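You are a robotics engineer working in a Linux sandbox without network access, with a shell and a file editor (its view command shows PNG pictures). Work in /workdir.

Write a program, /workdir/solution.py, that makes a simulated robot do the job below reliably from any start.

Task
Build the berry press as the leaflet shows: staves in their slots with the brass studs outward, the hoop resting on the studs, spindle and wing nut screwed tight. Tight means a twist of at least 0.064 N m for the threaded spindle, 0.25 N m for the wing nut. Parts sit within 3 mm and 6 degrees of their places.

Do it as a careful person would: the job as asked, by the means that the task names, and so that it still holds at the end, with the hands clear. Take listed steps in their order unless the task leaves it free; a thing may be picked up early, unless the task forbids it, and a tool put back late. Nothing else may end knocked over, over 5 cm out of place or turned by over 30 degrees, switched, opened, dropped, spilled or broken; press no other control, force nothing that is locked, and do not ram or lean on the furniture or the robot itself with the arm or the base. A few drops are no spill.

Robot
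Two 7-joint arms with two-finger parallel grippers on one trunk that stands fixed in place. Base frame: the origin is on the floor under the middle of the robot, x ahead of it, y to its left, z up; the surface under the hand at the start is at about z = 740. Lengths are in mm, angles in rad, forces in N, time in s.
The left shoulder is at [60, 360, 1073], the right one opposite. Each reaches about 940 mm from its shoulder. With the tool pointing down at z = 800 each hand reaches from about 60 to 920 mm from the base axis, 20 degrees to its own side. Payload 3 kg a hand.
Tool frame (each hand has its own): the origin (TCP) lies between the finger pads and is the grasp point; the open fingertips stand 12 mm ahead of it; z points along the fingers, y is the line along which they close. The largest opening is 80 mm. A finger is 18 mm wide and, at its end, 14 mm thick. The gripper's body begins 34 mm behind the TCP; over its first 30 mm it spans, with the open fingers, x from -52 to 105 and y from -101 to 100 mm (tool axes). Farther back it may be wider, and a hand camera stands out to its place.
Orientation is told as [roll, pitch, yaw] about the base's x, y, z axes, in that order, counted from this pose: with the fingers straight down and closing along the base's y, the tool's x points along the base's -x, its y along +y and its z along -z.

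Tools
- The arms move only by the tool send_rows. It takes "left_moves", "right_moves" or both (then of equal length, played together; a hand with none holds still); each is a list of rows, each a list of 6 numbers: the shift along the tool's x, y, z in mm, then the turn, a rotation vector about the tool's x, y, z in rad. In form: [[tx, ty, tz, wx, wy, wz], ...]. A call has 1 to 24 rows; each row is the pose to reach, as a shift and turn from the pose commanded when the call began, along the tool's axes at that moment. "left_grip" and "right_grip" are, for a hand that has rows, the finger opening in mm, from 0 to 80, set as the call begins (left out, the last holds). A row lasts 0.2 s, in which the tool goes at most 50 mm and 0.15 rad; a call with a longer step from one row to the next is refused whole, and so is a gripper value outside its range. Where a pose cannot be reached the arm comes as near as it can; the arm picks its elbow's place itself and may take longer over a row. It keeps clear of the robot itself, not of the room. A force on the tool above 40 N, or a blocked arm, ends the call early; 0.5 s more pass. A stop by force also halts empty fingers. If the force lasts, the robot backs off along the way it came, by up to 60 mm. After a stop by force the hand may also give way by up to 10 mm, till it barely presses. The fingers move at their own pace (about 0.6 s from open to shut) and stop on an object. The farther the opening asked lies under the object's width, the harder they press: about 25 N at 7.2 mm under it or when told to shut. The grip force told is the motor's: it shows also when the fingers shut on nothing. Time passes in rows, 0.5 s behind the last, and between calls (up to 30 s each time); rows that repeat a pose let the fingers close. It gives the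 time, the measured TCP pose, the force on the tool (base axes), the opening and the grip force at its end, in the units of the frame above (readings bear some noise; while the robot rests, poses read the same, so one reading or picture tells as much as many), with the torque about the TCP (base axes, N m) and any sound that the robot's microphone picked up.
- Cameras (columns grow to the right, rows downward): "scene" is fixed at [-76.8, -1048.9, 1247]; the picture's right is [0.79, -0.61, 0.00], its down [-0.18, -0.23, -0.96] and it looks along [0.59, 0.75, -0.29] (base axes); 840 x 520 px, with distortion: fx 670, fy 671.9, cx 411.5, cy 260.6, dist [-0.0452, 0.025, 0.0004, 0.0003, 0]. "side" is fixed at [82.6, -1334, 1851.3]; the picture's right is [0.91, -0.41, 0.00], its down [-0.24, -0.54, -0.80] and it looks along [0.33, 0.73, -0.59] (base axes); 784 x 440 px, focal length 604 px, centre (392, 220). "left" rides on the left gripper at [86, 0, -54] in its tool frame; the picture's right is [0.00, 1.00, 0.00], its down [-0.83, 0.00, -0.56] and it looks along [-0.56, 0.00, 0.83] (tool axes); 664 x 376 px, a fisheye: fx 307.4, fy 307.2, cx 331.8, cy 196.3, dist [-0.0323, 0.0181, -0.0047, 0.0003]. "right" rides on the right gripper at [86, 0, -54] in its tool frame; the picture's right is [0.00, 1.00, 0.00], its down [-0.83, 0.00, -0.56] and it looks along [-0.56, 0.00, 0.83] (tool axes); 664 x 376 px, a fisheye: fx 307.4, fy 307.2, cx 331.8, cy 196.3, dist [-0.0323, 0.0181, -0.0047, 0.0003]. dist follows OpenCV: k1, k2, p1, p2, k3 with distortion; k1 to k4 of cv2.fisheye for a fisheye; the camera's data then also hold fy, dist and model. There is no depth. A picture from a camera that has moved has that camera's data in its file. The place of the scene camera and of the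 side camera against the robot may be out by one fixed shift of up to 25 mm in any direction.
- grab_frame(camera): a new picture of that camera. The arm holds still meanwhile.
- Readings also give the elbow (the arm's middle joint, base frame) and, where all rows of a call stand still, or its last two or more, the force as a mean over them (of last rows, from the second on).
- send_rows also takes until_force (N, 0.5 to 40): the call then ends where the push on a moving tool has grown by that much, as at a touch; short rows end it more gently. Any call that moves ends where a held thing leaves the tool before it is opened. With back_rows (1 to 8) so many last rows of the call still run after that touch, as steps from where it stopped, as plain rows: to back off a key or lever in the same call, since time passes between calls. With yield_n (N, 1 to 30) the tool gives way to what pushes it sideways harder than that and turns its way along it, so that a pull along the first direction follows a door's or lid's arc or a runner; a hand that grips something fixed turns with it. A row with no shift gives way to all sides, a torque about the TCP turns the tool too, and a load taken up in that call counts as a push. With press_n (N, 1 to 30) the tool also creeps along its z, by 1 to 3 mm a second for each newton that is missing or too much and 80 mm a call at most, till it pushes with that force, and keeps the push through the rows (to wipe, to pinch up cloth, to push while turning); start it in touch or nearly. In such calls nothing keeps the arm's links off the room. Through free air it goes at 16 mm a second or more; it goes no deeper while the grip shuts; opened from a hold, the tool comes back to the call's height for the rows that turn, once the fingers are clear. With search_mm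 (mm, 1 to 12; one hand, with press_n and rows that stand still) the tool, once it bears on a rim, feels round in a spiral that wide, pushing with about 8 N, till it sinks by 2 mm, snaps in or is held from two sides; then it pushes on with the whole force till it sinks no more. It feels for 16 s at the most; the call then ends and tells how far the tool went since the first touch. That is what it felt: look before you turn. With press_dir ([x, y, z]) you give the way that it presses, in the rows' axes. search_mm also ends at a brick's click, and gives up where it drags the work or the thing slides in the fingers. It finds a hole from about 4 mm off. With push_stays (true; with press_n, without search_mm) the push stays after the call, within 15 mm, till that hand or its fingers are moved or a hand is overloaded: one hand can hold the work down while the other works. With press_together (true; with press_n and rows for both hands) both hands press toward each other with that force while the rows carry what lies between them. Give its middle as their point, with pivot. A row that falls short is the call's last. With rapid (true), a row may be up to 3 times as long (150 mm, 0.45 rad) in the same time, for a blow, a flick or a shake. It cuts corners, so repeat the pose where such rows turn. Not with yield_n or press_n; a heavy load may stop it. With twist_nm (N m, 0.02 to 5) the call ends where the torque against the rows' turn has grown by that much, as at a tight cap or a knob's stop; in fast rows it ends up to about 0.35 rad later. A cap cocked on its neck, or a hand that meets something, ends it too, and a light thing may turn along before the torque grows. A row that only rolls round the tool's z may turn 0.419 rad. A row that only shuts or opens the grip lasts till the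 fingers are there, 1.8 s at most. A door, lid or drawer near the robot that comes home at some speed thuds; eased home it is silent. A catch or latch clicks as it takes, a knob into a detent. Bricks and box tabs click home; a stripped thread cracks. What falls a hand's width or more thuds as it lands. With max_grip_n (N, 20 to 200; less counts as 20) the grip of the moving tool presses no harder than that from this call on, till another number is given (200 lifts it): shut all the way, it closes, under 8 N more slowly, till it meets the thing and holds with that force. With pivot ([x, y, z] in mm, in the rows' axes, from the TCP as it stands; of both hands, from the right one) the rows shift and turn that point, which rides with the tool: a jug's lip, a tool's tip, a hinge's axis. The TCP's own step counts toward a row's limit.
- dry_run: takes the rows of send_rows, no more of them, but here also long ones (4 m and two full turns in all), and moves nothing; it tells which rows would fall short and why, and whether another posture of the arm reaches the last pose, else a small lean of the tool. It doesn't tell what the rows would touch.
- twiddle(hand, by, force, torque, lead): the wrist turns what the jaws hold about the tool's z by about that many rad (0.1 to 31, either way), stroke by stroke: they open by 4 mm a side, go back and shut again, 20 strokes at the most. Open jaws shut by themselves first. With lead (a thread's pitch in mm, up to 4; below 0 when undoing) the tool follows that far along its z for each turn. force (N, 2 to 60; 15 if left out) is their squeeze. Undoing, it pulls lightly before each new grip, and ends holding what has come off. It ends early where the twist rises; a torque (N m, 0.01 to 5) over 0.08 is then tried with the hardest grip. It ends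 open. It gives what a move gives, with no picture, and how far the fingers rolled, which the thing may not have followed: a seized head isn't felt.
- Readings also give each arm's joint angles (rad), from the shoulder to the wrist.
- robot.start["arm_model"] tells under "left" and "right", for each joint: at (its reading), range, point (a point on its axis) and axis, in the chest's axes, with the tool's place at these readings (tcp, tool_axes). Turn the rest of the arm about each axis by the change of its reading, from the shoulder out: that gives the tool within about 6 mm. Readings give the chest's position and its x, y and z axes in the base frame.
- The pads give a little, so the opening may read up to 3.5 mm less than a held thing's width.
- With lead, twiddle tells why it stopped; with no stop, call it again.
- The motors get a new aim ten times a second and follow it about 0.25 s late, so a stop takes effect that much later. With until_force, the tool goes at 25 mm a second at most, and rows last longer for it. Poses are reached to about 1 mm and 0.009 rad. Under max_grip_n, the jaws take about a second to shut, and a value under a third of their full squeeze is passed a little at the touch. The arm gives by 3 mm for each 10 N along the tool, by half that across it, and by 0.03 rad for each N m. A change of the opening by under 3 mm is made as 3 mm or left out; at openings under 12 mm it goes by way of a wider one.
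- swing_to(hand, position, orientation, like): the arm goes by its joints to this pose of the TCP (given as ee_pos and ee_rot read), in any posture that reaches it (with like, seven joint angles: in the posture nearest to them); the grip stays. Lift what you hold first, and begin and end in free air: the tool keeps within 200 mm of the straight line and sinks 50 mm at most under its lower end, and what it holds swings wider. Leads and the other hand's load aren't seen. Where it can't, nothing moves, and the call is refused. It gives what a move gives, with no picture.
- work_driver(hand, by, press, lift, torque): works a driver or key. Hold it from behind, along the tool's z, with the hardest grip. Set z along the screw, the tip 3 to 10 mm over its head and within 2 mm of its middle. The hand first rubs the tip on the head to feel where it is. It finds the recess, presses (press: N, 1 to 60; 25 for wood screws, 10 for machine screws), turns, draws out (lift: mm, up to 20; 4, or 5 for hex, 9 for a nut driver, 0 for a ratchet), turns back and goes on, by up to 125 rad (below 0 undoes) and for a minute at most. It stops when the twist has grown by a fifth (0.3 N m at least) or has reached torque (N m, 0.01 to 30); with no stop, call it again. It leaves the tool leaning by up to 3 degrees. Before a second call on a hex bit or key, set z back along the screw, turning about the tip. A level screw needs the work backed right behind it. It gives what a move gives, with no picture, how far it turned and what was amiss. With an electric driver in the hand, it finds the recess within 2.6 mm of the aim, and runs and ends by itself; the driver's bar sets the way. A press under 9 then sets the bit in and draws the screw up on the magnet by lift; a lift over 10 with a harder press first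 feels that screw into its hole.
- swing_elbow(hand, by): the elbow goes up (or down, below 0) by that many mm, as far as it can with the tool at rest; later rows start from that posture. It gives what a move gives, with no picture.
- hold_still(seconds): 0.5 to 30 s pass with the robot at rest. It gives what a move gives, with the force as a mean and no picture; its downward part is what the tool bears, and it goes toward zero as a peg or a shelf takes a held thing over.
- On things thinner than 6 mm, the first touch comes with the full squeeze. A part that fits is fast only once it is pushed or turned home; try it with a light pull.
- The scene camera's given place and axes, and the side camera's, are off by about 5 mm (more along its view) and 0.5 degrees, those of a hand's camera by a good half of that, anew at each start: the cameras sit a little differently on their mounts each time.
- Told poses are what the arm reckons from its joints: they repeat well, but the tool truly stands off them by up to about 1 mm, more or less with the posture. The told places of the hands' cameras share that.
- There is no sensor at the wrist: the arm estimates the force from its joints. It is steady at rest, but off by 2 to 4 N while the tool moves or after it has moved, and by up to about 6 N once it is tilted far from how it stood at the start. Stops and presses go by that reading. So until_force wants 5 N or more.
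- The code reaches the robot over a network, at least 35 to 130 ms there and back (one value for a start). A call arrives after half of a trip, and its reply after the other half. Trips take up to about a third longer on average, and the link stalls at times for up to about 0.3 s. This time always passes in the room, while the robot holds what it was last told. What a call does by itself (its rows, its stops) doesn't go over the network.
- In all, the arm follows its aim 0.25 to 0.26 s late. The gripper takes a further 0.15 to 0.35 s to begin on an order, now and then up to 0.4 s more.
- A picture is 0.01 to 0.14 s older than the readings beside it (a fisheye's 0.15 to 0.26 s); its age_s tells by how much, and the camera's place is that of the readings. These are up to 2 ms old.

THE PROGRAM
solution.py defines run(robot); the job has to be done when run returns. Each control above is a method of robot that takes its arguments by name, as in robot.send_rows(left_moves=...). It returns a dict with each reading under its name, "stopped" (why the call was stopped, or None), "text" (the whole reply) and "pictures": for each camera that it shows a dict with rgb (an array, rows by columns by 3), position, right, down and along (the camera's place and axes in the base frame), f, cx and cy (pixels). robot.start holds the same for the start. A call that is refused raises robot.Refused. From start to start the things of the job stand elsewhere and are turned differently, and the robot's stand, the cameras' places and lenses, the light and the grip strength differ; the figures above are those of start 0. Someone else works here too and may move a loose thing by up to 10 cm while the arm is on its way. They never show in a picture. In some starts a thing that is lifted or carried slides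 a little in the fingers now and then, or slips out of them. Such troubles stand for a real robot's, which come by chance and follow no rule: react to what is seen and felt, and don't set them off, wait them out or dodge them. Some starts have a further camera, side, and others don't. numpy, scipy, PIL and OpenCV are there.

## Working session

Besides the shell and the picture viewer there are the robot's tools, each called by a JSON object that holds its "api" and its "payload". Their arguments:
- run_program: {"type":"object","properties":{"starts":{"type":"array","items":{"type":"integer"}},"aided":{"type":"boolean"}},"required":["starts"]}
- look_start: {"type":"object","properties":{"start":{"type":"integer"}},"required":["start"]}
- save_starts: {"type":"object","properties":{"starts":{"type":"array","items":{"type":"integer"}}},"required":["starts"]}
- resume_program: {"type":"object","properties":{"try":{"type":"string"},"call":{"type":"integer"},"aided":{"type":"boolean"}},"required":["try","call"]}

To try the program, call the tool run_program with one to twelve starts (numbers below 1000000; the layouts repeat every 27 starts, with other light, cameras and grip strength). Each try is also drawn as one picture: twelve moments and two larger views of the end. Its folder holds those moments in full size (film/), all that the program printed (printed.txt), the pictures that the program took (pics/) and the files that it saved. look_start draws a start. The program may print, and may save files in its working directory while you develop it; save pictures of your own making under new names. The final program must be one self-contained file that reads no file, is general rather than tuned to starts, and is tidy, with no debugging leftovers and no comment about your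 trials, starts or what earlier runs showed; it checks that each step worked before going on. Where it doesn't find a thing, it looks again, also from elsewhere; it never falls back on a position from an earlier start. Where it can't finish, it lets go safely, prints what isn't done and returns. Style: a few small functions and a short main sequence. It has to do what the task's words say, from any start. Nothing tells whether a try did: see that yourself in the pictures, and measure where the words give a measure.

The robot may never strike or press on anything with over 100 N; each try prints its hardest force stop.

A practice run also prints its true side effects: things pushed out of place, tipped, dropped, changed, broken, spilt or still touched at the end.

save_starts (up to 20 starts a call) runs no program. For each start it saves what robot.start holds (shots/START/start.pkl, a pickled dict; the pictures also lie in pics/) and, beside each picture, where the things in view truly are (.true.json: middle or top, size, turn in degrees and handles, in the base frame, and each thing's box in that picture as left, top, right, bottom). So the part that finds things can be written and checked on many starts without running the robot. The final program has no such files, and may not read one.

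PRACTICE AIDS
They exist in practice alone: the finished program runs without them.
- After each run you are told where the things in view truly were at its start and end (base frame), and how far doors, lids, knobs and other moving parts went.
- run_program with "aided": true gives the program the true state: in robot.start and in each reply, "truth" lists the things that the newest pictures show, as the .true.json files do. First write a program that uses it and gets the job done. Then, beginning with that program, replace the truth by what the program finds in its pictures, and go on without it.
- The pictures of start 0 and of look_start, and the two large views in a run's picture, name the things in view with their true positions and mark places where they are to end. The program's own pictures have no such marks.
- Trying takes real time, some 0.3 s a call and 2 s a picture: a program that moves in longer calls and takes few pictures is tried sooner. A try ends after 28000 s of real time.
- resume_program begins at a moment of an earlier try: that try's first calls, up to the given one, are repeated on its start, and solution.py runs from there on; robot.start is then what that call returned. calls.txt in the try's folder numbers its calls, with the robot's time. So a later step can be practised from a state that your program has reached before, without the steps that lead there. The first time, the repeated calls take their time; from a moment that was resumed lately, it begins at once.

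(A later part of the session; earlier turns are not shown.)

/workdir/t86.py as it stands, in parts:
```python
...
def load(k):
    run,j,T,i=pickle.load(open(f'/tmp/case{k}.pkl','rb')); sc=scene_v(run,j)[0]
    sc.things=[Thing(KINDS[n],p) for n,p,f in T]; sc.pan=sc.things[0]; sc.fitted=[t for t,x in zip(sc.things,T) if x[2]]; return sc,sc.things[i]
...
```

{"api": "run_program", "payload": {"starts": [282,283,284,285,286,287,288,289,290,291,292,293]}}

```text
start 282: the program ran to its end; ended at 1227 s after 689 calls; force stops 0; side effects: none; picture: runs/049_start282/film.png
truly, at the start (base frame, mm): berry press pan middle [795.0, 39.0, 767.0], turned -85.0 degrees; oak stave middle [614.0, 419.0, 800.0], turned -90.0 degrees; oak stave middle [614.0, 367.0, 800.0], turned -90.0 degrees; oak stave middle [614.0, 315.0, 800.0], turned -90.0 degrees; oak stave middle [614.0, 263.0, 800.0], turned -90.0 degrees; oak stave middle [614.0, 211.0, 800.0], turned -90.0 degrees; oak stave middle [674.0, 419.0, 800.0], turned -90.0 degrees; oak stave middle [674.0, 367.0, 800.0], turned -90.0 degrees; oak stave middle [674.0, 315.0, 800.0], turned -90.0 degrees; oak stave middle [674.0, 263.0, 800.0], turned -90.0 degrees; oak stave middle [674.0, 211.0, 800.0], turned -90.0 degrees; steel hoop middle [800.0, 315.0, 758.0], turned -90.0 degrees; strainer disc middle [835.0, -130.0, 761.0], turned -90.0 degrees; return spring middle [750.0, -315.0, 778.0], turned -90.0 degrees; pressure plate middle [715.0, -132.0, 765.0], turned -90.0 degrees; dark spacer middle [798.0, -376.0, 753.0], turned 103.0 degrees
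truly, at the end (base frame, mm): berry press pan middle [610.0, 49.0, 767.0], turned -84.0 degrees; oak stave middle [598.0, 3.0, 824.0], turned -30.0 degrees; oak stave middle [663.0, 10.0, 824.0], turned 42.0 degrees; oak stave middle [676.0, 74.0, 824.0], turned 114.0 degrees; oak stave middle [632.0, -4.0, 824.0], turned 7.0 degrees; oak stave middle [576.0, 28.0, 824.0], turned -66.0 degrees; oak stave middle [680.0, 40.0, 824.0], turned 78.0 degrees; oak stave middle [653.0, 98.0, 824.0], turned 150.0 degrees; oak stave middle [589.0, 91.0, 824.0], turned -138.0 degrees; oak stave middle [620.0, 105.0, 824.0], turned -174.0 degrees; oak stave middle [572.0, 62.0, 824.0], turned -102.0 degrees; steel hoop middle [626.0, 52.0, 860.0], turned -83.0 degrees; strainer disc middle [626.0, 51.0, 785.0], turned -84.0 degrees; return spring middle [626.0, 51.0, 824.0], turned -80.0 degrees; pressure plate middle [625.0, 50.0, 867.0], turned -18.0 degrees; dark spacer middle [626.0, 51.0, 906.0], turned 123.0 degrees

start 283: the program ran to its end; ended at 1279 s after 702 calls; force stops 0; side effects: none; picture: runs/049_start283/film.png
truly, at the start (base frame, mm): berry press pan middle [826.0, 32.0, 767.0], turned -92.0 degrees; oak stave middle [614.0, 419.0, 800.0], turned -90.0 degrees; oak stave middle [614.0, 367.0, 800.0], turned -90.0 degrees; oak stave middle [614.0, 315.0, 800.0], turned -90.0 degrees; oak stave middle [614.0, 263.0, 800.0], turned -90.0 degrees; oak stave middle [614.0, 211.0, 800.0], turned -90.0 degrees; oak stave middle [674.0, 419.0, 800.0], turned -90.0 degrees; oak stave middle [674.0, 367.0, 800.0], turned -90.0 degrees; oak stave middle [674.0, 315.0, 800.0], turned -90.0 degrees; oak stave middle [674.0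, 263.0, 800.0], turned -90.0 degrees; oak stave middle [674.0, 211.0, 800.0], turned -90.0 degrees; steel hoop middle [800.0, 315.0, 758.0], turned -90.0 degrees; strainer disc middle [835.0, -130.0, 761.0], turned -90.0 degrees; return spring middle [606.0, -245.0, 778.0], turned 105.0 degrees; pressure plate middle [715.0, -132.0, 765.0], turned -90.0 degrees; dark spacer middle [790.0, -375.0, 753.0], turned -125.0 degrees
truly, at the end (base frame, mm): berry press pan middle [610.0, 52.0, 767.0], turned -90.0 degrees; oak stave middle [658.0, 8.0, 824.0], turned 36.0 degrees; oak stave middle [678.0, 70.0, 824.0], turned 108.0 degrees; oak stave middle [625.0, 107.0, 824.0], turned -180.0 degrees; oak stave middle [573.0, 69.0, 824.0], turned -108.0 degrees; oak stave middle [626.0, -3.0, 824.0], turned 0.0 degrees; oak stave middle [573.0, 35.0, 824.0], turned -72.0 degrees; oak stave middle [678.0, 36.0, 824.0], turned 72.0 degrees; oak stave middle [658.0, 97.0, 824.0], turned 144.0 degrees; oak stave middle [593.0, 97.0, 824.0], turned -144.0 degrees; oak stave middle [593.0, 7.0, 824.0], turned -36.0 degrees; steel hoop middle [626.0, 53.0, 860.0], turned -89.0 degrees; strainer disc middle [626.0, 52.0, 785.0], turned -91.0 degrees; return spring middle [626.0, 51.0, 824.0], turned 93.0 degrees; pressure plate middle [626.0, 52.0, 867.0], turned -23.0 degrees; dark spacer middle [626.0, 52.0, 906.0], turned -54.0 degrees

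start 284: the program ran to its end; ended at 1193 s after 652 calls; force stops 0; side effects: none; picture: runs/049_start284/film.png
truly, at the start (base frame, mm): berry press pan middle [806.0, -35.0, 767.0], turned -89.0 degrees; oak stave middle [615.0, 312.0, 800.0], turned -90.0 degrees; oak stave middle [615.0, 260.0, 800.0], turned -90.0 degrees; oak stave middle [615.0, 208.0, 800.0], turned -90.0 degrees; oak stave middle [615.0, 156.0, 800.0], turned -90.0 degrees; oak stave middle [615.0, 104.0, 800.0], turned -90.0 degrees; oak stave middle [675.0, 312.0, 800.0], turned -90.0 degrees; oak stave middle [675.0, 260.0, 800.0], turned -90.0 degrees; oak stave middle [675.0, 208.0, 800.0], turned -90.0 degrees; oak stave middle [675.0, 156.0, 800.0], turned -90.0 degrees; oak stave middle [675.0, 104.0, 800.0], turned -90.0 degrees; steel hoop middle [801.0, 208.0, 758.0], turned -90.0 degrees; strainer disc middle [832.0, -199.0, 761.0], turned 176.0 degrees; return spring middle [776.0, -442.0, 778.0], turned 121.0 degrees; pressure plate middle [715.0, -239.0, 765.0], turned -90.0 degrees; dark spacer middle [835.0, -340.0, 758.0], turned -90.0 degrees
truly, at the end (base frame, mm): berry press pan middle [613.0, -25.0, 767.0], turned -89.0 degrees; oak stave middle [628.0, 30.0, 824.0], turned -179.0 degrees; oak stave middle [576.0, -9.0, 824.0], turned -107.0 degrees; oak stave middle [598.0, -70.0, 824.0], turned -35.0 degrees; oak stave middle [682.0, -41.0, 824.0], turned 73.0 degrees; oak stave middle [630.0, -80.0, 824.0], turned 1.0 degrees; oak stave middle [661.0, 20.0, 824.0], turned 145.0 degrees; oak stave middle [596.0, 19.0, 824.0], turned -143.0 degrees; oak stave middle [682.0, -7.0, 824.0], turned 109.0 degrees; oak stave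 middle [662.0, -69.0, 824.0], turned 37.0 degrees; oak stave middle [577.0, -43.0, 824.0], turned -71.0 degrees; steel hoop middle [628.0, -24.0, 860.0], turned -89.0 degrees; strainer disc middle [629.0, -26.0, 785.0], turned 153.0 degrees; return spring middle [629.0, -24.0, 824.0], turned 113.0 degrees; pressure plate middle [629.0, -25.0, 867.0], turned -21.0 degrees; dark spacer middle [630.0, -25.0, 906.0], turned -59.0 degrees

start 285: the program ran to its end; ended at 485 s after 232 calls; force stops 1, the hardest at 40 N; side effects: none; picture: runs/049_start285/film.png
truly, at the start (base frame, mm): berry press pan middle [817.0, -39.0, 767.0], turned -93.0 degrees; oak stave middle [614.0, 319.0, 800.0], turned -90.0 degrees; oak stave middle [614.0, 267.0, 800.0], turned -90.0 degrees; oak stave middle [614.0, 215.0, 800.0], turned -90.0 degrees; oak stave middle [614.0, 163.0, 800.0], turned -90.0 degrees; oak stave middle [614.0, 111.0, 800.0], turned -90.0 degrees; oak stave middle [674.0, 319.0, 800.0], turned -90.0 degrees; oak stave middle [674.0, 267.0, 800.0], turned -90.0 degrees; oak stave middle [674.0, 215.0, 800.0], turned -90.0 degrees; oak stave middle [674.0, 163.0, 800.0], turned -90.0 degrees; oak stave middle [674.0, 111.0, 800.0], turned -90.0 degrees; steel hoop middle [800.0, 215.0, 758.0], turned -90.0 degrees; strainer disc middle [898.0, -204.0, 759.0], turned 156.0 degrees; return spring middle [591.0, -365.0, 778.0], turned 37.0 degrees; pressure plate middle [715.0, -232.0, 765.0], turned -90.0 degrees; dark spacer middle [823.0, -474.0, 753.0], turned -99.0 degrees
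truly, at the end (base frame, mm): berry press pan middle [610.0, -18.0, 767.0], turned -97.0 degrees; oak stave middle [614.0, 319.0, 800.0], turned -90.0 degrees; oak stave middle [614.0, 267.0, 800.0], turned -90.0 degrees; oak stave middle [614.0, 215.0, 800.0], turned -90.0 degrees; oak stave middle [614.0, 163.0, 800.0], turned -90.0 degrees; oak stave middle [614.0, 111.0, 800.0], turned -90.0 degrees; oak stave middle [674.0, 319.0, 800.0], turned -90.0 degrees; oak stave middle [674.0, 267.0, 800.0], turned -90.0 degrees; oak stave middle [674.0, 215.0, 800.0], turned -90.0 degrees; oak stave middle [674.0, 163.0, 800.0], turned -90.0 degrees; oak stave middle [674.0, 111.0, 800.0], turned -90.0 degrees; steel hoop middle [800.0, 215.0, 758.0], turned -90.0 degrees; strainer disc middle [898.0, -204.0, 759.0], turned 156.0 degrees; return spring middle [591.0, -365.0, 778.0], turned 37.0 degrees; pressure plate middle [715.0, -232.0, 765.0], turned -90.0 degrees; dark spacer middle [823.0, -474.0, 753.0], turned -99.0 degrees
Not finished: the spindle is nowhere to be seen. Still to fit: 1 x spindle, 1 x strainer disc, 1 x spring, 10 x stave, 1 x hoop, 1 x pressure plate, 2 x spacer, 1 x washer, 1 x wing nut

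start 286: the program ran to its end; ended at 1281 s after 716 calls; force stops 0; side effects: none; picture: runs/049_start286/film.png
truly, at the start (base frame, mm): berry press pan middle [798.0, -4.0, 767.0], turned -97.0 degrees; oak stave middle [614.0, 369.0, 800.0], turned -90.0 degrees; oak stave middle [614.0, 317.0, 800.0], turned -90.0 degrees; oak stave middle [614.0, 265.0, 800.0], turned -90.0 degrees; oak stave middle [614.0, 213.0, 800.0], turned -90.0 degrees; oak stave middle [614.0, 161.0, 800.0], turned -90.0 degrees; oak stave middle [674.0, 369.0, 800.0], turned -90.0 degrees; oak stave middle [674.0, 317.0, 800.0], turned -90.0 degrees; oak stave middle [674.0, 265.0, 800.0], turned -90.0 degrees; oak stave middle [674.0, 213.0, 800.0], turned -90.0 degrees; oak stave middle [674.0, 161.0, 800.0], turned -90.0 degrees; steel hoop middle [800.0, 265.0, 758.0], turned -90.0 degrees; strainer disc middle [835.0, -180.0, 761.0], turned -90.0 degrees; return spring middle [938.0, -301.0, 751.0], turned -90.0 degrees; pressure plate middle [715.0, -182.0, 765.0], turned -90.0 degrees; dark spacer middle [835.0, -283.0, 758.0], turned -90.0 degrees
truly, at the end (base frame, mm): berry press pan middle [613.0, 33.0, 767.0], turned -97.0 degrees; oak stave middle [683.0, 42.0, 824.0], turned 101.0 degrees; oak stave middle [635.0, 86.0, 824.0], turned 173.0 degrees; oak stave middle [578.0, 54.0, 824.0], turned -115.0 degrees; oak stave middle [678.0, 8.0, 824.0], turned 65.0 degrees; oak stave middle [622.0, -24.0, 824.0], turned -6.0 degrees; oak stave middle [574.0, 21.0, 824.0], turned -79.0 degrees; oak stave middle [666.0, 72.0, 824.0], turned 137.0 degrees; oak stave middle [602.0, 79.0, 824.0], turned -151.0 degrees; oak stave middle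 [655.0, -17.0, 824.0], turned 29.0 degrees; oak stave middle [591.0, -9.0, 824.0], turned -43.0 degrees; steel hoop middle [628.0, 32.0, 860.0], turned -96.0 degrees; strainer disc middle [629.0, 30.0, 785.0], turned -97.0 degrees; return spring middle [629.0, 30.0, 824.0], turned -120.0 degrees; pressure plate middle [629.0, 31.0, 867.0], turned -29.0 degrees; dark spacer middle [629.0, 31.0, 906.0], turned -46.0 degrees

start 287: the program ran to its end; ended at 1252 s after 678 calls; force stops 0; side effects: none; picture: runs/049_start287/film.png
truly, at the start (base frame, mm): berry press pan middle [825.0, -47.0, 767.0], turned -91.0 degrees; oak stave middle [646.0, 333.0, 800.0], turned -92.0 degrees; oak stave middle [645.0, 281.0, 800.0], turned -92.0 degrees; oak stave middle [643.0, 229.0, 800.0], turned -92.0 degrees; oak stave middle [641.0, 178.0, 800.0], turned -92.0 degrees; oak stave middle [640.0, 126.0, 800.0], turned -92.0 degrees; oak stave middle [706.0, 332.0, 800.0], turned -92.0 degrees; oak stave middle [705.0, 280.0, 800.0], turned -92.0 degrees; oak stave middle [703.0, 228.0, 800.0], turned -92.0 degrees; oak stave middle [701.0, 176.0, 800.0], turned -92.0 degrees; oak stave middle [700.0, 124.0, 800.0], turned -92.0 degrees; steel hoop middle [829.0, 224.0, 758.0], turned -92.0 degrees; strainer disc middle [850.0, -222.0, 761.0], turned -92.0 degrees; return spring middle [567.0, -254.0, 751.0], turned 91.0 degrees; pressure plate middle [730.0, -220.0, 765.0], turned -92.0 degrees; dark spacer middle [847.0, -325.0, 758.0], turned -92.0 degrees
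truly, at the end (base frame, mm): berry press pan middle [631.0, -2.0, 767.0], turned -98.0 degrees; oak stave middle [609.0, -44.0, 824.0], turned -44.0 degrees; oak stave middle [673.0, -52.0, 824.0], turned 28.0 degrees; oak stave middle [701.0, 7.0, 824.0], turned 100.0 degrees; oak stave middle [640.0, -58.0, 824.0], turned -8.0 degrees; oak stave middle [593.0, -13.0, 824.0], turned -80.0 degrees; oak stave middle [685.0, 36.0, 824.0], turned 136.0 degrees; oak stave middle [621.0, 45.0, 824.0], turned -152.0 degrees; oak stave middle [654.0, 51.0, 824.0], turned 172.0 degrees; oak stave middle [597.0, 20.0, 824.0], turned -115.0 degrees; oak stave middle [697.0, -27.0, 824.0], turned 64.0 degrees; steel hoop middle [647.0, -3.0, 860.0], turned -98.0 degrees; strainer disc middle [648.0, -4.0, 785.0], turned -98.0 degrees; return spring middle [647.0, -4.0, 824.0], turned -98.0 degrees; pressure plate middle [647.0, -4.0, 867.0], turned -30.0 degrees; dark spacer middle [646.0, -4.0, 906.0], turned -34.0 degrees

start 288: the program ran to its end; ended at 1167 s after 652 calls; force stops 0; side effects: none; picture: runs/049_start288/film.png
truly, at the start (base frame, mm): berry press pan middle [796.0, 43.0, 767.0], turned -94.0 degrees; oak stave middle [616.0, 418.0, 800.0], turned -91.0 degrees; oak stave middle [615.0, 366.0, 800.0], turned -91.0 degrees; oak stave middle [614.0, 314.0, 800.0], turned -91.0 degrees; oak stave middle [613.0, 262.0, 800.0], turned -91.0 degrees; oak stave middle [611.0, 210.0, 800.0], turned -91.0 degrees; oak stave middle [676.0, 416.0, 800.0], turned -91.0 degrees; oak stave middle [675.0, 364.0, 800.0], turned -91.0 degrees; oak stave middle [674.0, 312.0, 800.0], turned -91.0 degrees; oak stave middle [673.0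, 260.0, 800.0], turned -91.0 degrees; oak stave middle [671.0, 208.0, 800.0], turned -91.0 degrees; steel hoop middle [800.0, 309.0, 758.0], turned -91.0 degrees; strainer disc middle [824.0, -137.0, 761.0], turned -91.0 degrees; return spring middle [733.0, -399.0, 751.0], turned 176.0 degrees; pressure plate middle [590.0, -87.0, 765.0], turned -24.0 degrees; dark spacer middle [821.0, -240.0, 758.0], turned -91.0 degrees
truly, at the end (base frame, mm): berry press pan middle [603.0, 61.0, 767.0], turned -94.0 degrees; oak stave middle [584.0, 18.0, 824.0], turned -40.0 degrees; oak stave middle [648.0, 13.0, 824.0], turned 32.0 degrees; oak stave middle [673.0, 74.0, 824.0], turned 104.0 degrees; oak stave middle [623.0, 115.0, 824.0], turned 175.0 degrees; oak stave middle [615.0, 6.0, 824.0], turned -4.0 degrees; oak stave middle [565.0, 47.0, 824.0], turned -76.0 degrees; oak stave middle [670.0, 39.0, 824.0], turned 68.0 degrees; oak stave middle [654.0, 103.0, 824.0], turned 140.0 degrees; oak stave middle [590.0, 107.0, 824.0], turned -148.0 degrees; oak stave middle [568.0, 81.0, 824.0], turned -112.0 degrees; steel hoop middle [619.0, 62.0, 860.0], turned -94.0 degrees; strainer disc middle [619.0, 60.0, 785.0], turned -94.0 degrees; return spring middle [619.0, 59.0, 824.0], turned -72.0 degrees; pressure plate middle [619.0, 59.0, 867.0], turned -8.0 degrees; dark spacer middle [619.0, 59.0, 906.0], turned -87.0 degrees

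start 289: the program ran to its end; ended at 1274 s after 714 calls; force stops 0; side effects: none; picture: runs/049_start289/film.png
truly, at the start (base frame, mm): berry press pan middle [790.0, 34.0, 767.0], turned -90.0 degrees; oak stave middle [605.0, 404.0, 800.0], turned -89.0 degrees; oak stave middle [606.0, 352.0, 800.0], turned -89.0 degrees; oak stave middle [606.0, 300.0, 800.0], turned -89.0 degrees; oak stave middle [607.0, 248.0, 800.0], turned -89.0 degrees; oak stave middle [608.0, 196.0, 800.0], turned -89.0 degrees; oak stave middle [665.0, 405.0, 800.0], turned -89.0 degrees; oak stave middle [666.0, 353.0, 800.0], turned -89.0 degrees; oak stave middle [666.0, 301.0, 800.0], turned -89.0 degrees; oak stave middle [667.0, 249.0, 800.0], turned -89.0 degrees; oak stave middle [668.0, 197.0, 800.0], turned -89.0 degrees; steel hoop middle [792.0, 304.0, 758.0], turned -89.0 degrees; strainer disc middle [917.0, -140.0, 757.0], turned -92.0 degrees; return spring middle [762.0, -108.0, 778.0], turned 93.0 degrees; pressure plate middle [581.0, -96.0, 764.0], turned 33.0 degrees; dark spacer middle [837.0, -244.0, 758.0], turned -89.0 degrees
truly, at the end (base frame, mm): berry press pan middle [618.0, 50.0, 767.0], turned -90.0 degrees; oak stave middle [601.0, 6.0, 824.0], turned -36.0 degrees; oak stave middle [666.0, 6.0, 824.0], turned 36.0 degrees; oak stave middle [686.0, 67.0, 824.0], turned 108.0 degrees; oak stave middle [634.0, 106.0, 824.0], turned 180.0 degrees; oak stave middle [633.0, -5.0, 824.0], turned 0.0 degrees; oak stave middle [581.0, 33.0, 824.0], turned -72.0 degrees; oak stave middle [686.0, 33.0, 824.0], turned 72.0 degrees; oak stave middle [666.0, 95.0, 824.0], turned 144.0 degrees; oak stave middle [601.0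, 95.0, 824.0], turned -144.0 degrees; oak stave middle [581.0, 67.0, 824.0], turned -108.0 degrees; steel hoop middle [633.0, 51.0, 860.0], turned -90.0 degrees; strainer disc middle [634.0, 50.0, 785.0], turned -143.0 degrees; return spring middle [633.0, 50.0, 824.0], turned 52.0 degrees; pressure plate middle [634.0, 50.0, 867.0], turned 66.0 degrees; dark spacer middle [633.0, 50.0, 906.0], turned -45.0 degrees

start 290: the program ran to its end; ended at 1206 s after 660 calls; force stops 0; side effects: none; picture: runs/049_start290/film.png
truly, at the start (base frame, mm): berry press pan middle [805.0, 148.0, 767.0], turned -87.0 degrees; oak stave middle [613.0, 511.0, 800.0], turned -90.0 degrees; oak stave middle [613.0, 459.0, 800.0], turned -90.0 degrees; oak stave middle [614.0, 407.0, 800.0], turned -90.0 degrees; oak stave middle [614.0, 355.0, 800.0], turned -90.0 degrees; oak stave middle [614.0, 303.0, 800.0], turned -90.0 degrees; oak stave middle [673.0, 511.0, 800.0], turned -90.0 degrees; oak stave middle [673.0, 459.0, 800.0], turned -90.0 degrees; oak stave middle [674.0, 407.0, 800.0], turned -90.0 degrees; oak stave middle [674.0, 355.0, 800.0], turned -90.0 degrees; oak stave middle [674.0, 303.0, 800.0], turned -90.0 degrees; steel hoop middle [800.0, 408.0, 758.0], turned -90.0 degrees; strainer disc middle [838.0, -36.0, 761.0], turned -90.0 degrees; return spring middle [770.0, -296.0, 751.0], turned -178.0 degrees; pressure plate middle [615.0, 15.0, 765.0], turned 104.0 degrees; dark spacer middle [839.0, -139.0, 758.0], turned -90.0 degrees
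truly, at the end (base frame, mm): berry press pan middle [611.0, 165.0, 767.0], turned -87.0 degrees; oak stave middle [657.0, 212.0, 824.0], turned 147.0 degrees; oak stave middle [597.0, 120.0, 824.0], turned -33.0 degrees; oak stave middle [661.0, 123.0, 824.0], turned 38.0 degrees; oak stave middle [678.0, 185.0, 824.0], turned 111.0 degrees; oak stave middle [630.0, 111.0, 824.0], turned 4.0 degrees; oak stave middle [575.0, 146.0, 824.0], turned -69.0 degrees; oak stave middle [680.0, 152.0, 824.0], turned 75.0 degrees; oak stave middle [592.0, 209.0, 824.0], turned -141.0 degrees; oak stave middle [624.0, 221.0, 824.0], turned -177.0 degrees; oak stave middle [574.0, 180.0, 824.0], turned -105.0 degrees; steel hoop middle [626.0, 167.0, 860.0], turned -87.0 degrees; strainer disc middle [628.0, 166.0, 785.0], turned -110.0 degrees; return spring middle [628.0, 165.0, 824.0], turned 138.0 degrees; pressure plate middle [627.0, 166.0, 867.0], turned 170.0 degrees; dark spacer middle [627.0, 166.0, 906.0], turned -21.0 degrees

start 291: the program ran to its end; ended at 689 s after 281 calls; force stops 2, the hardest at 40 N; side effects: none; picture: runs/049_start291/film.png
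truly, at the start (base frame, mm): berry press pan middle [820.0, -99.0, 767.0], turned -91.0 degrees; oak stave middle [618.0, 256.0, 800.0], turned -88.0 degrees; oak stave middle [620.0, 204.0, 800.0], turned -88.0 degrees; oak stave middle [621.0, 152.0, 800.0], turned -88.0 degrees; oak stave middle [623.0, 100.0, 800.0], turned -88.0 degrees; oak stave middle [624.0, 48.0, 800.0], turned -88.0 degrees; oak stave middle [678.0, 258.0, 800.0], turned -88.0 degrees; oak stave middle [680.0, 206.0, 800.0], turned -88.0 degrees; oak stave middle [681.0, 154.0, 800.0], turned -88.0 degrees; oak stave middle [683.0, 102.0, 800.0], turned -88.0 degrees; oak stave middle [684.0, 50.0, 800.0], turned -88.0 degrees; steel hoop middle [807.0, 157.0, 758.0], turned -88.0 degrees; strainer disc middle [854.0, -287.0, 761.0], turned -88.0 degrees; return spring middle [651.0, -398.0, 778.0], turned 62.0 degrees; pressure plate middle [734.0, -292.0, 765.0], turned -88.0 degrees; dark spacer middle [857.0, -390.0, 758.0], turned -88.0 degrees
truly, at the end (base frame, mm): berry press pan middle [622.0, -80.0, 767.0], turned -91.0 degrees; oak stave middle [618.0, 256.0, 800.0], turned -88.0 degrees; oak stave middle [620.0, 204.0, 800.0], turned -88.0 degrees; oak stave middle [621.0, 152.0, 800.0], turned -88.0 degrees; oak stave middle [623.0, 100.0, 800.0], turned -88.0 degrees; oak stave middle [624.0, 48.0, 800.0], turned -88.0 degrees; oak stave middle [678.0, 257.0, 800.0], turned -88.0 degrees; oak stave middle [680.0, 205.0, 800.0], turned -88.0 degrees; oak stave middle [681.0, 153.0, 800.0], turned -88.0 degrees; oak stave middle [683.0, 101.0, 800.0], turned -88.0 degrees; oak stave middle [683.0, 50.0, 800.0], turned -88.0 degrees; steel hoop middle [807.0, 157.0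, 758.0], turned -88.0 degrees; strainer disc middle [854.0, -287.0, 761.0], turned -88.0 degrees; return spring middle [651.0, -398.0, 778.0], turned 62.0 degrees; pressure plate middle [734.0, -292.0, 765.0], turned -88.0 degrees; dark spacer middle [857.0, -390.0, 758.0], turned -88.0 degrees
Not finished: the spindle is not screwed tight. Still to fit: 1 x strainer disc, 1 x spring, 10 x stave, 1 x hoop, 1 x pressure plate, 2 x spacer, 1 x washer, 1 x wing nut

start 292: the program ran to its end; ended at 1317 s after 752 calls; force stops 0; side effects: none; picture: runs/049_start292/film.png
truly, at the start (base frame, mm): berry press pan middle [814.0, -52.0, 767.0], turned -83.0 degrees; oak stave middle [648.0, 320.0, 800.0], turned -91.0 degrees; oak stave middle [646.0, 268.0, 800.0], turned -91.0 degrees; oak stave middle [645.0, 216.0, 800.0], turned -91.0 degrees; oak stave middle [644.0, 164.0, 800.0], turned -91.0 degrees; oak stave middle [643.0, 112.0, 800.0], turned -91.0 degrees; oak stave middle [708.0, 319.0, 800.0], turned -91.0 degrees; oak stave middle [706.0, 267.0, 800.0], turned -91.0 degrees; oak stave middle [705.0, 215.0, 800.0], turned -91.0 degrees; oak stave middle [704.0, 163.0, 800.0], turned -91.0 degrees; oak stave middle [703.0, 111.0, 800.0], turned -91.0 degrees; steel hoop middle [831.0, 212.0, 758.0], turned -91.0 degrees; strainer disc middle [857.0, -234.0, 761.0], turned -91.0 degrees; return spring middle [608.0, -423.0, 778.0], turned -29.0 degrees; pressure plate middle [737.0, -233.0, 765.0], turned -91.0 degrees; dark spacer middle [854.0, -337.0, 758.0], turned -91.0 degrees
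truly, at the end (base frame, mm): berry press pan middle [634.0, -21.0, 767.0], turned -90.0 degrees; oak stave middle [618.0, -66.0, 824.0], turned -35.0 degrees; oak stave middle [650.0, 33.0, 824.0], turned -180.0 degrees; oak stave middle [597.0, -5.0, 824.0], turned -108.0 degrees; oak stave middle [702.0, -38.0, 824.0], turned 72.0 degrees; oak stave middle [597.0, -39.0, 824.0], turned -72.0 degrees; oak stave middle [682.0, 23.0, 824.0], turned 144.0 degrees; oak stave middle [617.0, 23.0, 824.0], turned -144.0 degrees; oak stave middle [682.0, -65.0, 824.0], turned 36.0 degrees; oak stave middle [702.0, -5.0, 824.0], turned 108.0 degrees; oak stave middle [650.0, -76.0, 824.0], turned 0.0 degrees; steel hoop middle [649.0, -20.0, 860.0], turned -90.0 degrees; strainer disc middle [649.0, -21.0, 785.0], turned -98.0 degrees; return spring middle [651.0, -21.0, 824.0], turned -29.0 degrees; pressure plate middle [650.0, -22.0, 867.0], turned -22.0 degrees; dark spacer middle [650.0, -22.0, 906.0], turned -29.0 degrees

start 293: the program ran to its end; ended at 1139 s after 651 calls; force stops 0; side effects: none; picture: runs/049_start293/film.png
truly, at the start (base frame, mm): berry press pan middle [830.0, -45.0, 767.0], turned -96.0 degrees; oak stave middle [632.0, 314.0, 800.0], turned -90.0 degrees; oak stave middle [632.0, 262.0, 800.0], turned -90.0 degrees; oak stave middle [632.0, 210.0, 800.0], turned -90.0 degrees; oak stave middle [632.0, 158.0, 800.0], turned -90.0 degrees; oak stave middle [632.0, 106.0, 800.0], turned -90.0 degrees; oak stave middle [692.0, 314.0, 800.0], turned -90.0 degrees; oak stave middle [692.0, 262.0, 800.0], turned -90.0 degrees; oak stave middle [692.0, 210.0, 800.0], turned -90.0 degrees; oak stave middle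 [692.0, 158.0, 800.0], turned -90.0 degrees; oak stave middle [692.0, 106.0, 800.0], turned -90.0 degrees; steel hoop middle [818.0, 210.0, 758.0], turned -90.0 degrees; strainer disc middle [852.0, -235.0, 761.0], turned -90.0 degrees; return spring middle [738.0, -190.0, 778.0], turned 72.0 degrees; pressure plate middle [600.0, -177.0, 763.0], turned -171.0 degrees; dark spacer middle [852.0, -338.0, 758.0], turned -90.0 degrees
truly, at the end (base frame, mm): berry press pan middle [628.0, -22.0, 767.0], turned -96.0 degrees; oak stave middle [672.0, -71.0, 824.0], turned 30.0 degrees; oak stave middle [697.0, -12.0, 824.0], turned 102.0 degrees; oak stave middle [607.0, -65.0, 824.0], turned -42.0 degrees; oak stave middle [694.0, -45.0, 824.0], turned 66.0 degrees; oak stave middle [638.0, -78.0, 824.0], turned -6.0 degrees; oak stave middle [680.0, 18.0, 824.0], turned 138.0 degrees; oak stave middle [616.0, 24.0, 824.0], turned -150.0 degrees; oak stave middle [649.0, 31.0, 824.0], turned 174.0 degrees; oak stave middle [593.0, -1.0, 824.0], turned -114.0 degrees; oak stave middle [590.0, -35.0, 824.0], turned -78.0 degrees; steel hoop middle [644.0, -23.0, 860.0], turned -96.0 degrees; strainer disc middle [644.0, -24.0, 785.0], turned -96.0 degrees; return spring middle [643.0, -25.0, 824.0], turned 61.0 degrees; pressure plate middle [643.0, -24.0, 867.0], turned -138.0 degrees; dark spacer middle [644.0, -24.0, 906.0], turned -47.0 degrees
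```

View /workdir/runs/049_start285/film.png

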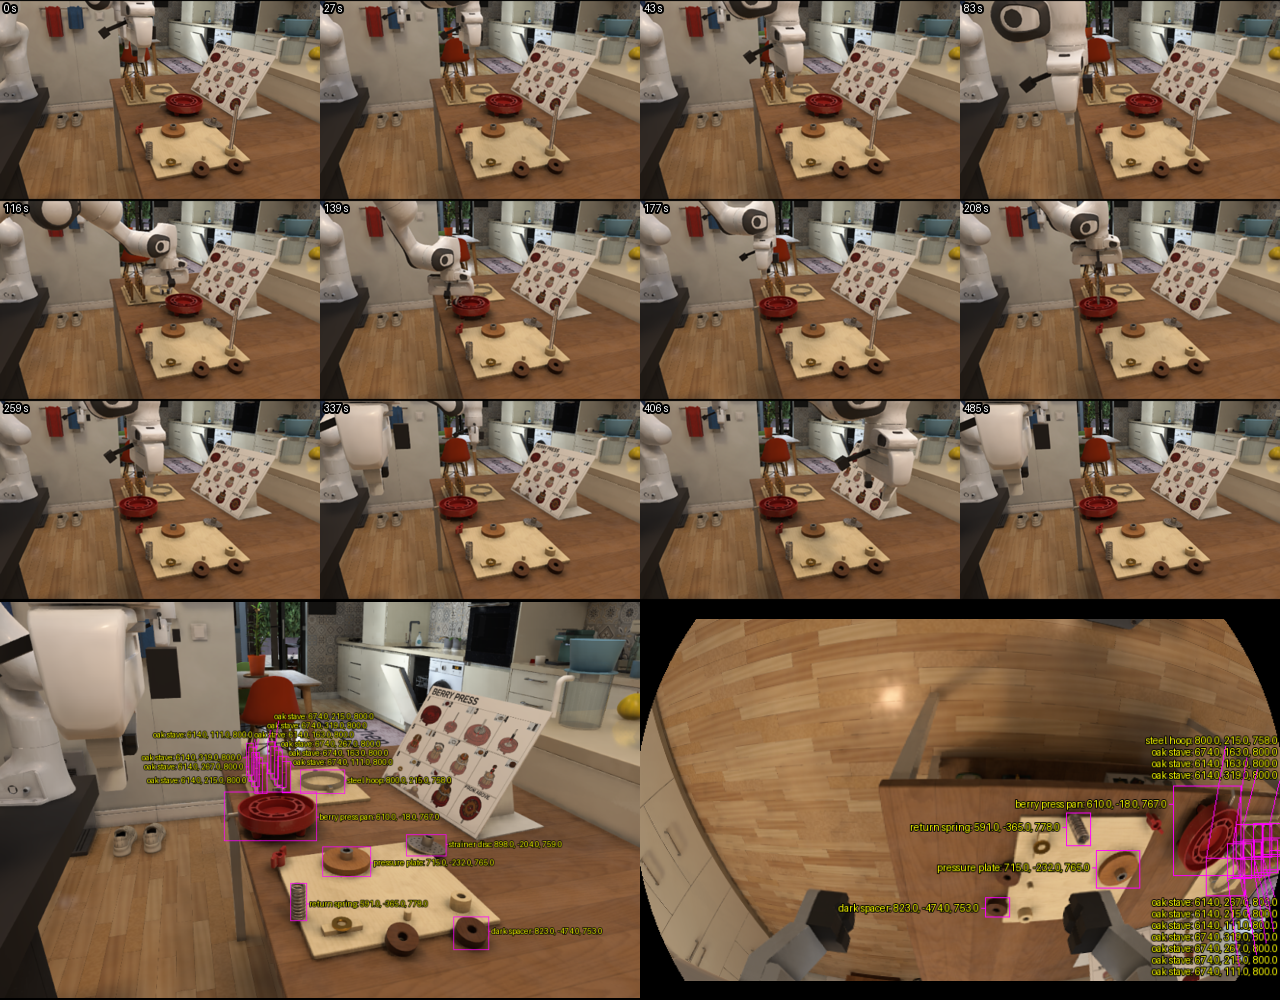

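```bash
cd /workdir; ls runs/049_start285 runs/049_start285/pics | head -80 | tr '\n' ' '; echo; grep -n -v -E "send_rows$|hold_still$" runs/049_start285/calls.txt | awk '{printf "%s ", $0; if (NR%4==0) print ""}' | cut -c1-220; echo; grep -c . runs/049_start291/calls.txt; grep -E "twiddle" runs/049_start291/calls.txt runs/049_start285/calls.txt
```

```text
runs/049_start285: calls.txt film film.png pics printed.txt solution.py  runs/049_start285/pics: 000_left.json 000_left.png 000_right.json 000_right.png 000_scene.json 000_scene.png 000_side.json 000_side.png 005_left.json 005_left.png 007_right.json 007_right.png 011_left.json 011_left.png 017_right.json 017_right.png 024_right.json 024_right.png 029_right.json 029_right.png 034_right.json 034_right.png 039_right.json 039_right.png 044_right.json 044_right.png 049_right.json 049_right.png 056_left.json 056_left.png 063_right.json 063_right.png 073_right.json 073_right.png 078_right.json 078_right.png 089_right.json 089_right.png 095_left.json 095_left.png 099_left.json 099_left.png 104_left.json 104_left.png 110_right.json 110_right.png 114_right.json 114_right.png 119_right.json 119_right.png 123_right.json 123_right.png 131_right.json 131_right.png 136_right.json 136_right.png 145_right.json 145_right.png 148_right.json 148_right.png 152_right.json 152_right.png 158_left.json 158_left.png 164_right.json 164_right.png 169_right.json 169_right.png 175_left.json 175_left.png 179_left.json 
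4:4 8.5 s grab_frame 6:6 10.2 s grab_frame 9:9 15.9 s grab_frame 13:13 26.6 s grab_frame 
18:18 38.6 s grab_frame 22:22 43.5 s grab_frame 26:26 68.1 s grab_frame 30:30 72.1 s grab_frame 
34:34 76.1 s grab_frame 38:38 86.4 s grab_frame 43:43 101.3 s grab_frame 48:48 115.6 s grab_frame 
57:57 130.0 s grab_frame 61:61 135.7 s grab_frame 70:70 147.4 s grab_frame 75:75 157.5 s grab_frame 
79:79 162.6 s grab_frame 83:83 167.5 s grab_frame 88:88 178.0 s grab_frame 92:92 183.0 s grab_frame 
96:96 187.9 s grab_frame 100:100 193.4 s grab_frame 107:107 203.2 s grab_frame 111:111 209.5 s grab_frame 
119:119 219.4 s grab_frame 122:122 223.1 s grab_frame 126:126 227.2 s grab_frame 131:131 236.6 s grab_frame 
136:136 245.8 s grab_frame 140:140 260.1 s grab_frame 145:145 275.7 s grab_frame 149:149 279.4 s grab_frame 
154:154 288.5 s grab_frame 158:158 305.6 s grab_frame 163:163 319.6 s grab_frame 167:167 330.6 s grab_frame 
171:171 340.2 s grab_frame 175:175 344.0 s grab_frame 179:179 347.9 s grab_frame 184:184 368.6 s grab_frame 
188:188 376.7 s grab_frame 192:192 380.5 s grab_frame 196:196 384.3 s grab_frame 200:200 401.4 s grab_frame 
204:204 410.0 s grab_frame 209:209 423.1 s grab_frame 213:213 426.8 s grab_frame 217:217 430.6 s grab_frame 
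222:222 452.0 s grab_frame 227:227 465.4 s grab_frame 231:231 474.0 s grab_frame 

281
runs/049_start291/calls.txt:246 539.6 s twiddle
runs/049_start291/calls.txt:256 613.6 s twiddle
runs/049_start291/calls.txt:257 654.0 s twiddle
runs/049_start291/calls.txt:273 676.2 s twiddle
```

```bash
cd /workdir; cat > pic.py <<'E'
import sys,glob,json,cv2,numpy as np
run=sys.argv[1]; ims=[]
for n in sys.argv[2:]:
    f=glob.glob(f'runs/{run}/pics/{int(n):03d}_*.png')[0]; j=json.load(open(f[:-3]+'json'))
    im=cv2.imread(f)[::-1,::-1].copy(); cv2.putText(im,f"{n} {np.round(j['position'],1)}",(4,16),0,.5,(0,255,255),1); ims.append(im)
while len(ims)%2: ims.append(ims[0]*0)
cv2.imwrite('v/a.png',np.vstack([np.hstack(ims[i:i+2]) for i in range(0,len(ims),2)]))
E
python3 pic.py 049_start285 123 131 136 145 148 152; sed -n 100,127p runs/049_start285/calls.txt | tr '\n' ';'; ls runs/049_start291/pics/*.png | sed 's/.*\///;s/.png//' | tr '\n' ' '
```

```text
100 193.4 s grab_frame;101 194.6 s send_rows;102 196.6 s send_rows;103 197.8 s send_rows;104 199.0 s send_rows;105 202.0 s send_rows;106 203.1 s hold_still;107 203.2 s grab_frame;108 204.8 s send_rows;109 208.3 s send_rows;110 209.4 s hold_still;111 209.5 s grab_frame;112 211.1 s send_rows;113 212.5 s send_rows;114 213.9 s send_rows;115 215.4 s send_rows;116 216.6 s send_rows;117 218.2 s send_rows;118 219.3 s hold_still;119 219.4 s grab_frame;120 221.9 s send_rows;121 223.0 s hold_still;122 223.1 s grab_frame;123 224.1 s send_rows;124 226.0 s send_rows;125 227.1 s hold_still;126 227.2 s grab_frame;127 231.4 s send_rows;000_left 000_right 000_scene 000_side 005_left 007_right 011_left 016_right 023_right 028_right 033_right 040_left 045_left 050_left 055_left 062_right 073_right 079_left 083_left 088_left 094_right 099_right 103_right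 108_right 116_right 120_right 128_right 131_right 136_right 140_right 144_right 149_right 154_right 160_left 164_left 169_left 173_left 179_right 192_left 196_left 201_right 207_left 214_left 224_left 228_left 237_left 244_left 255_left 264_left 268_left 276_left 288_left 301_left 304_left 317_left 320_left 
```

View /workdir/v/a.png

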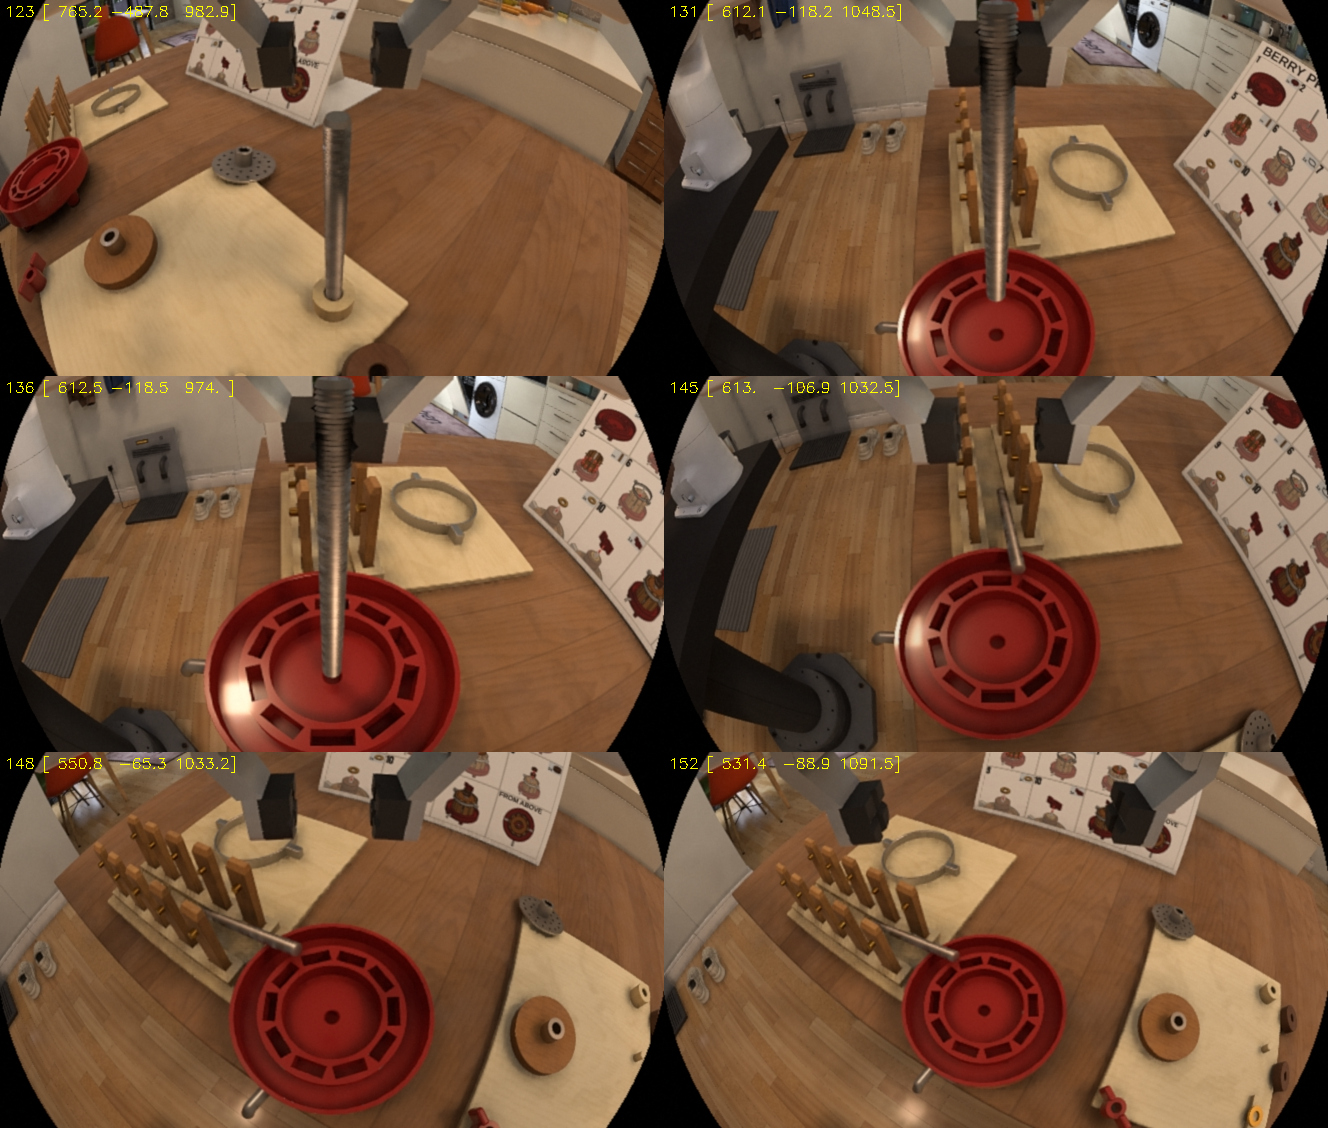

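```bash
cd /workdir; python3 pic.py 049_start291 108 116 120 128 131 136; sed -n 84,112p runs/049_start291/calls.txt | tr '\n' ';'
```

```text
84 167.8 s send_rows;85 172.3 s send_rows;86 173.4 s hold_still;87 173.5 s grab_frame;88 174.7 s send_rows;89 176.7 s send_rows;90 178.2 s send_rows;91 179.5 s send_rows;92 182.8 s send_rows;93 183.9 s hold_still;94 184.0 s grab_frame;95 185.7 s send_rows;96 189.4 s send_rows;97 190.5 s hold_still;98 190.6 s grab_frame;99 192.3 s send_rows;100 193.7 s send_rows;101 195.4 s send_rows;102 196.6 s send_rows;103 198.4 s send_rows;104 199.5 s hold_still;105 199.6 s grab_frame;106 202.3 s send_rows;107 203.4 s hold_still;108 203.5 s grab_frame;109 204.6 s send_rows;110 206.0 s send_rows;111 207.1 s hold_still;112 207.3 s grab_frame;
```

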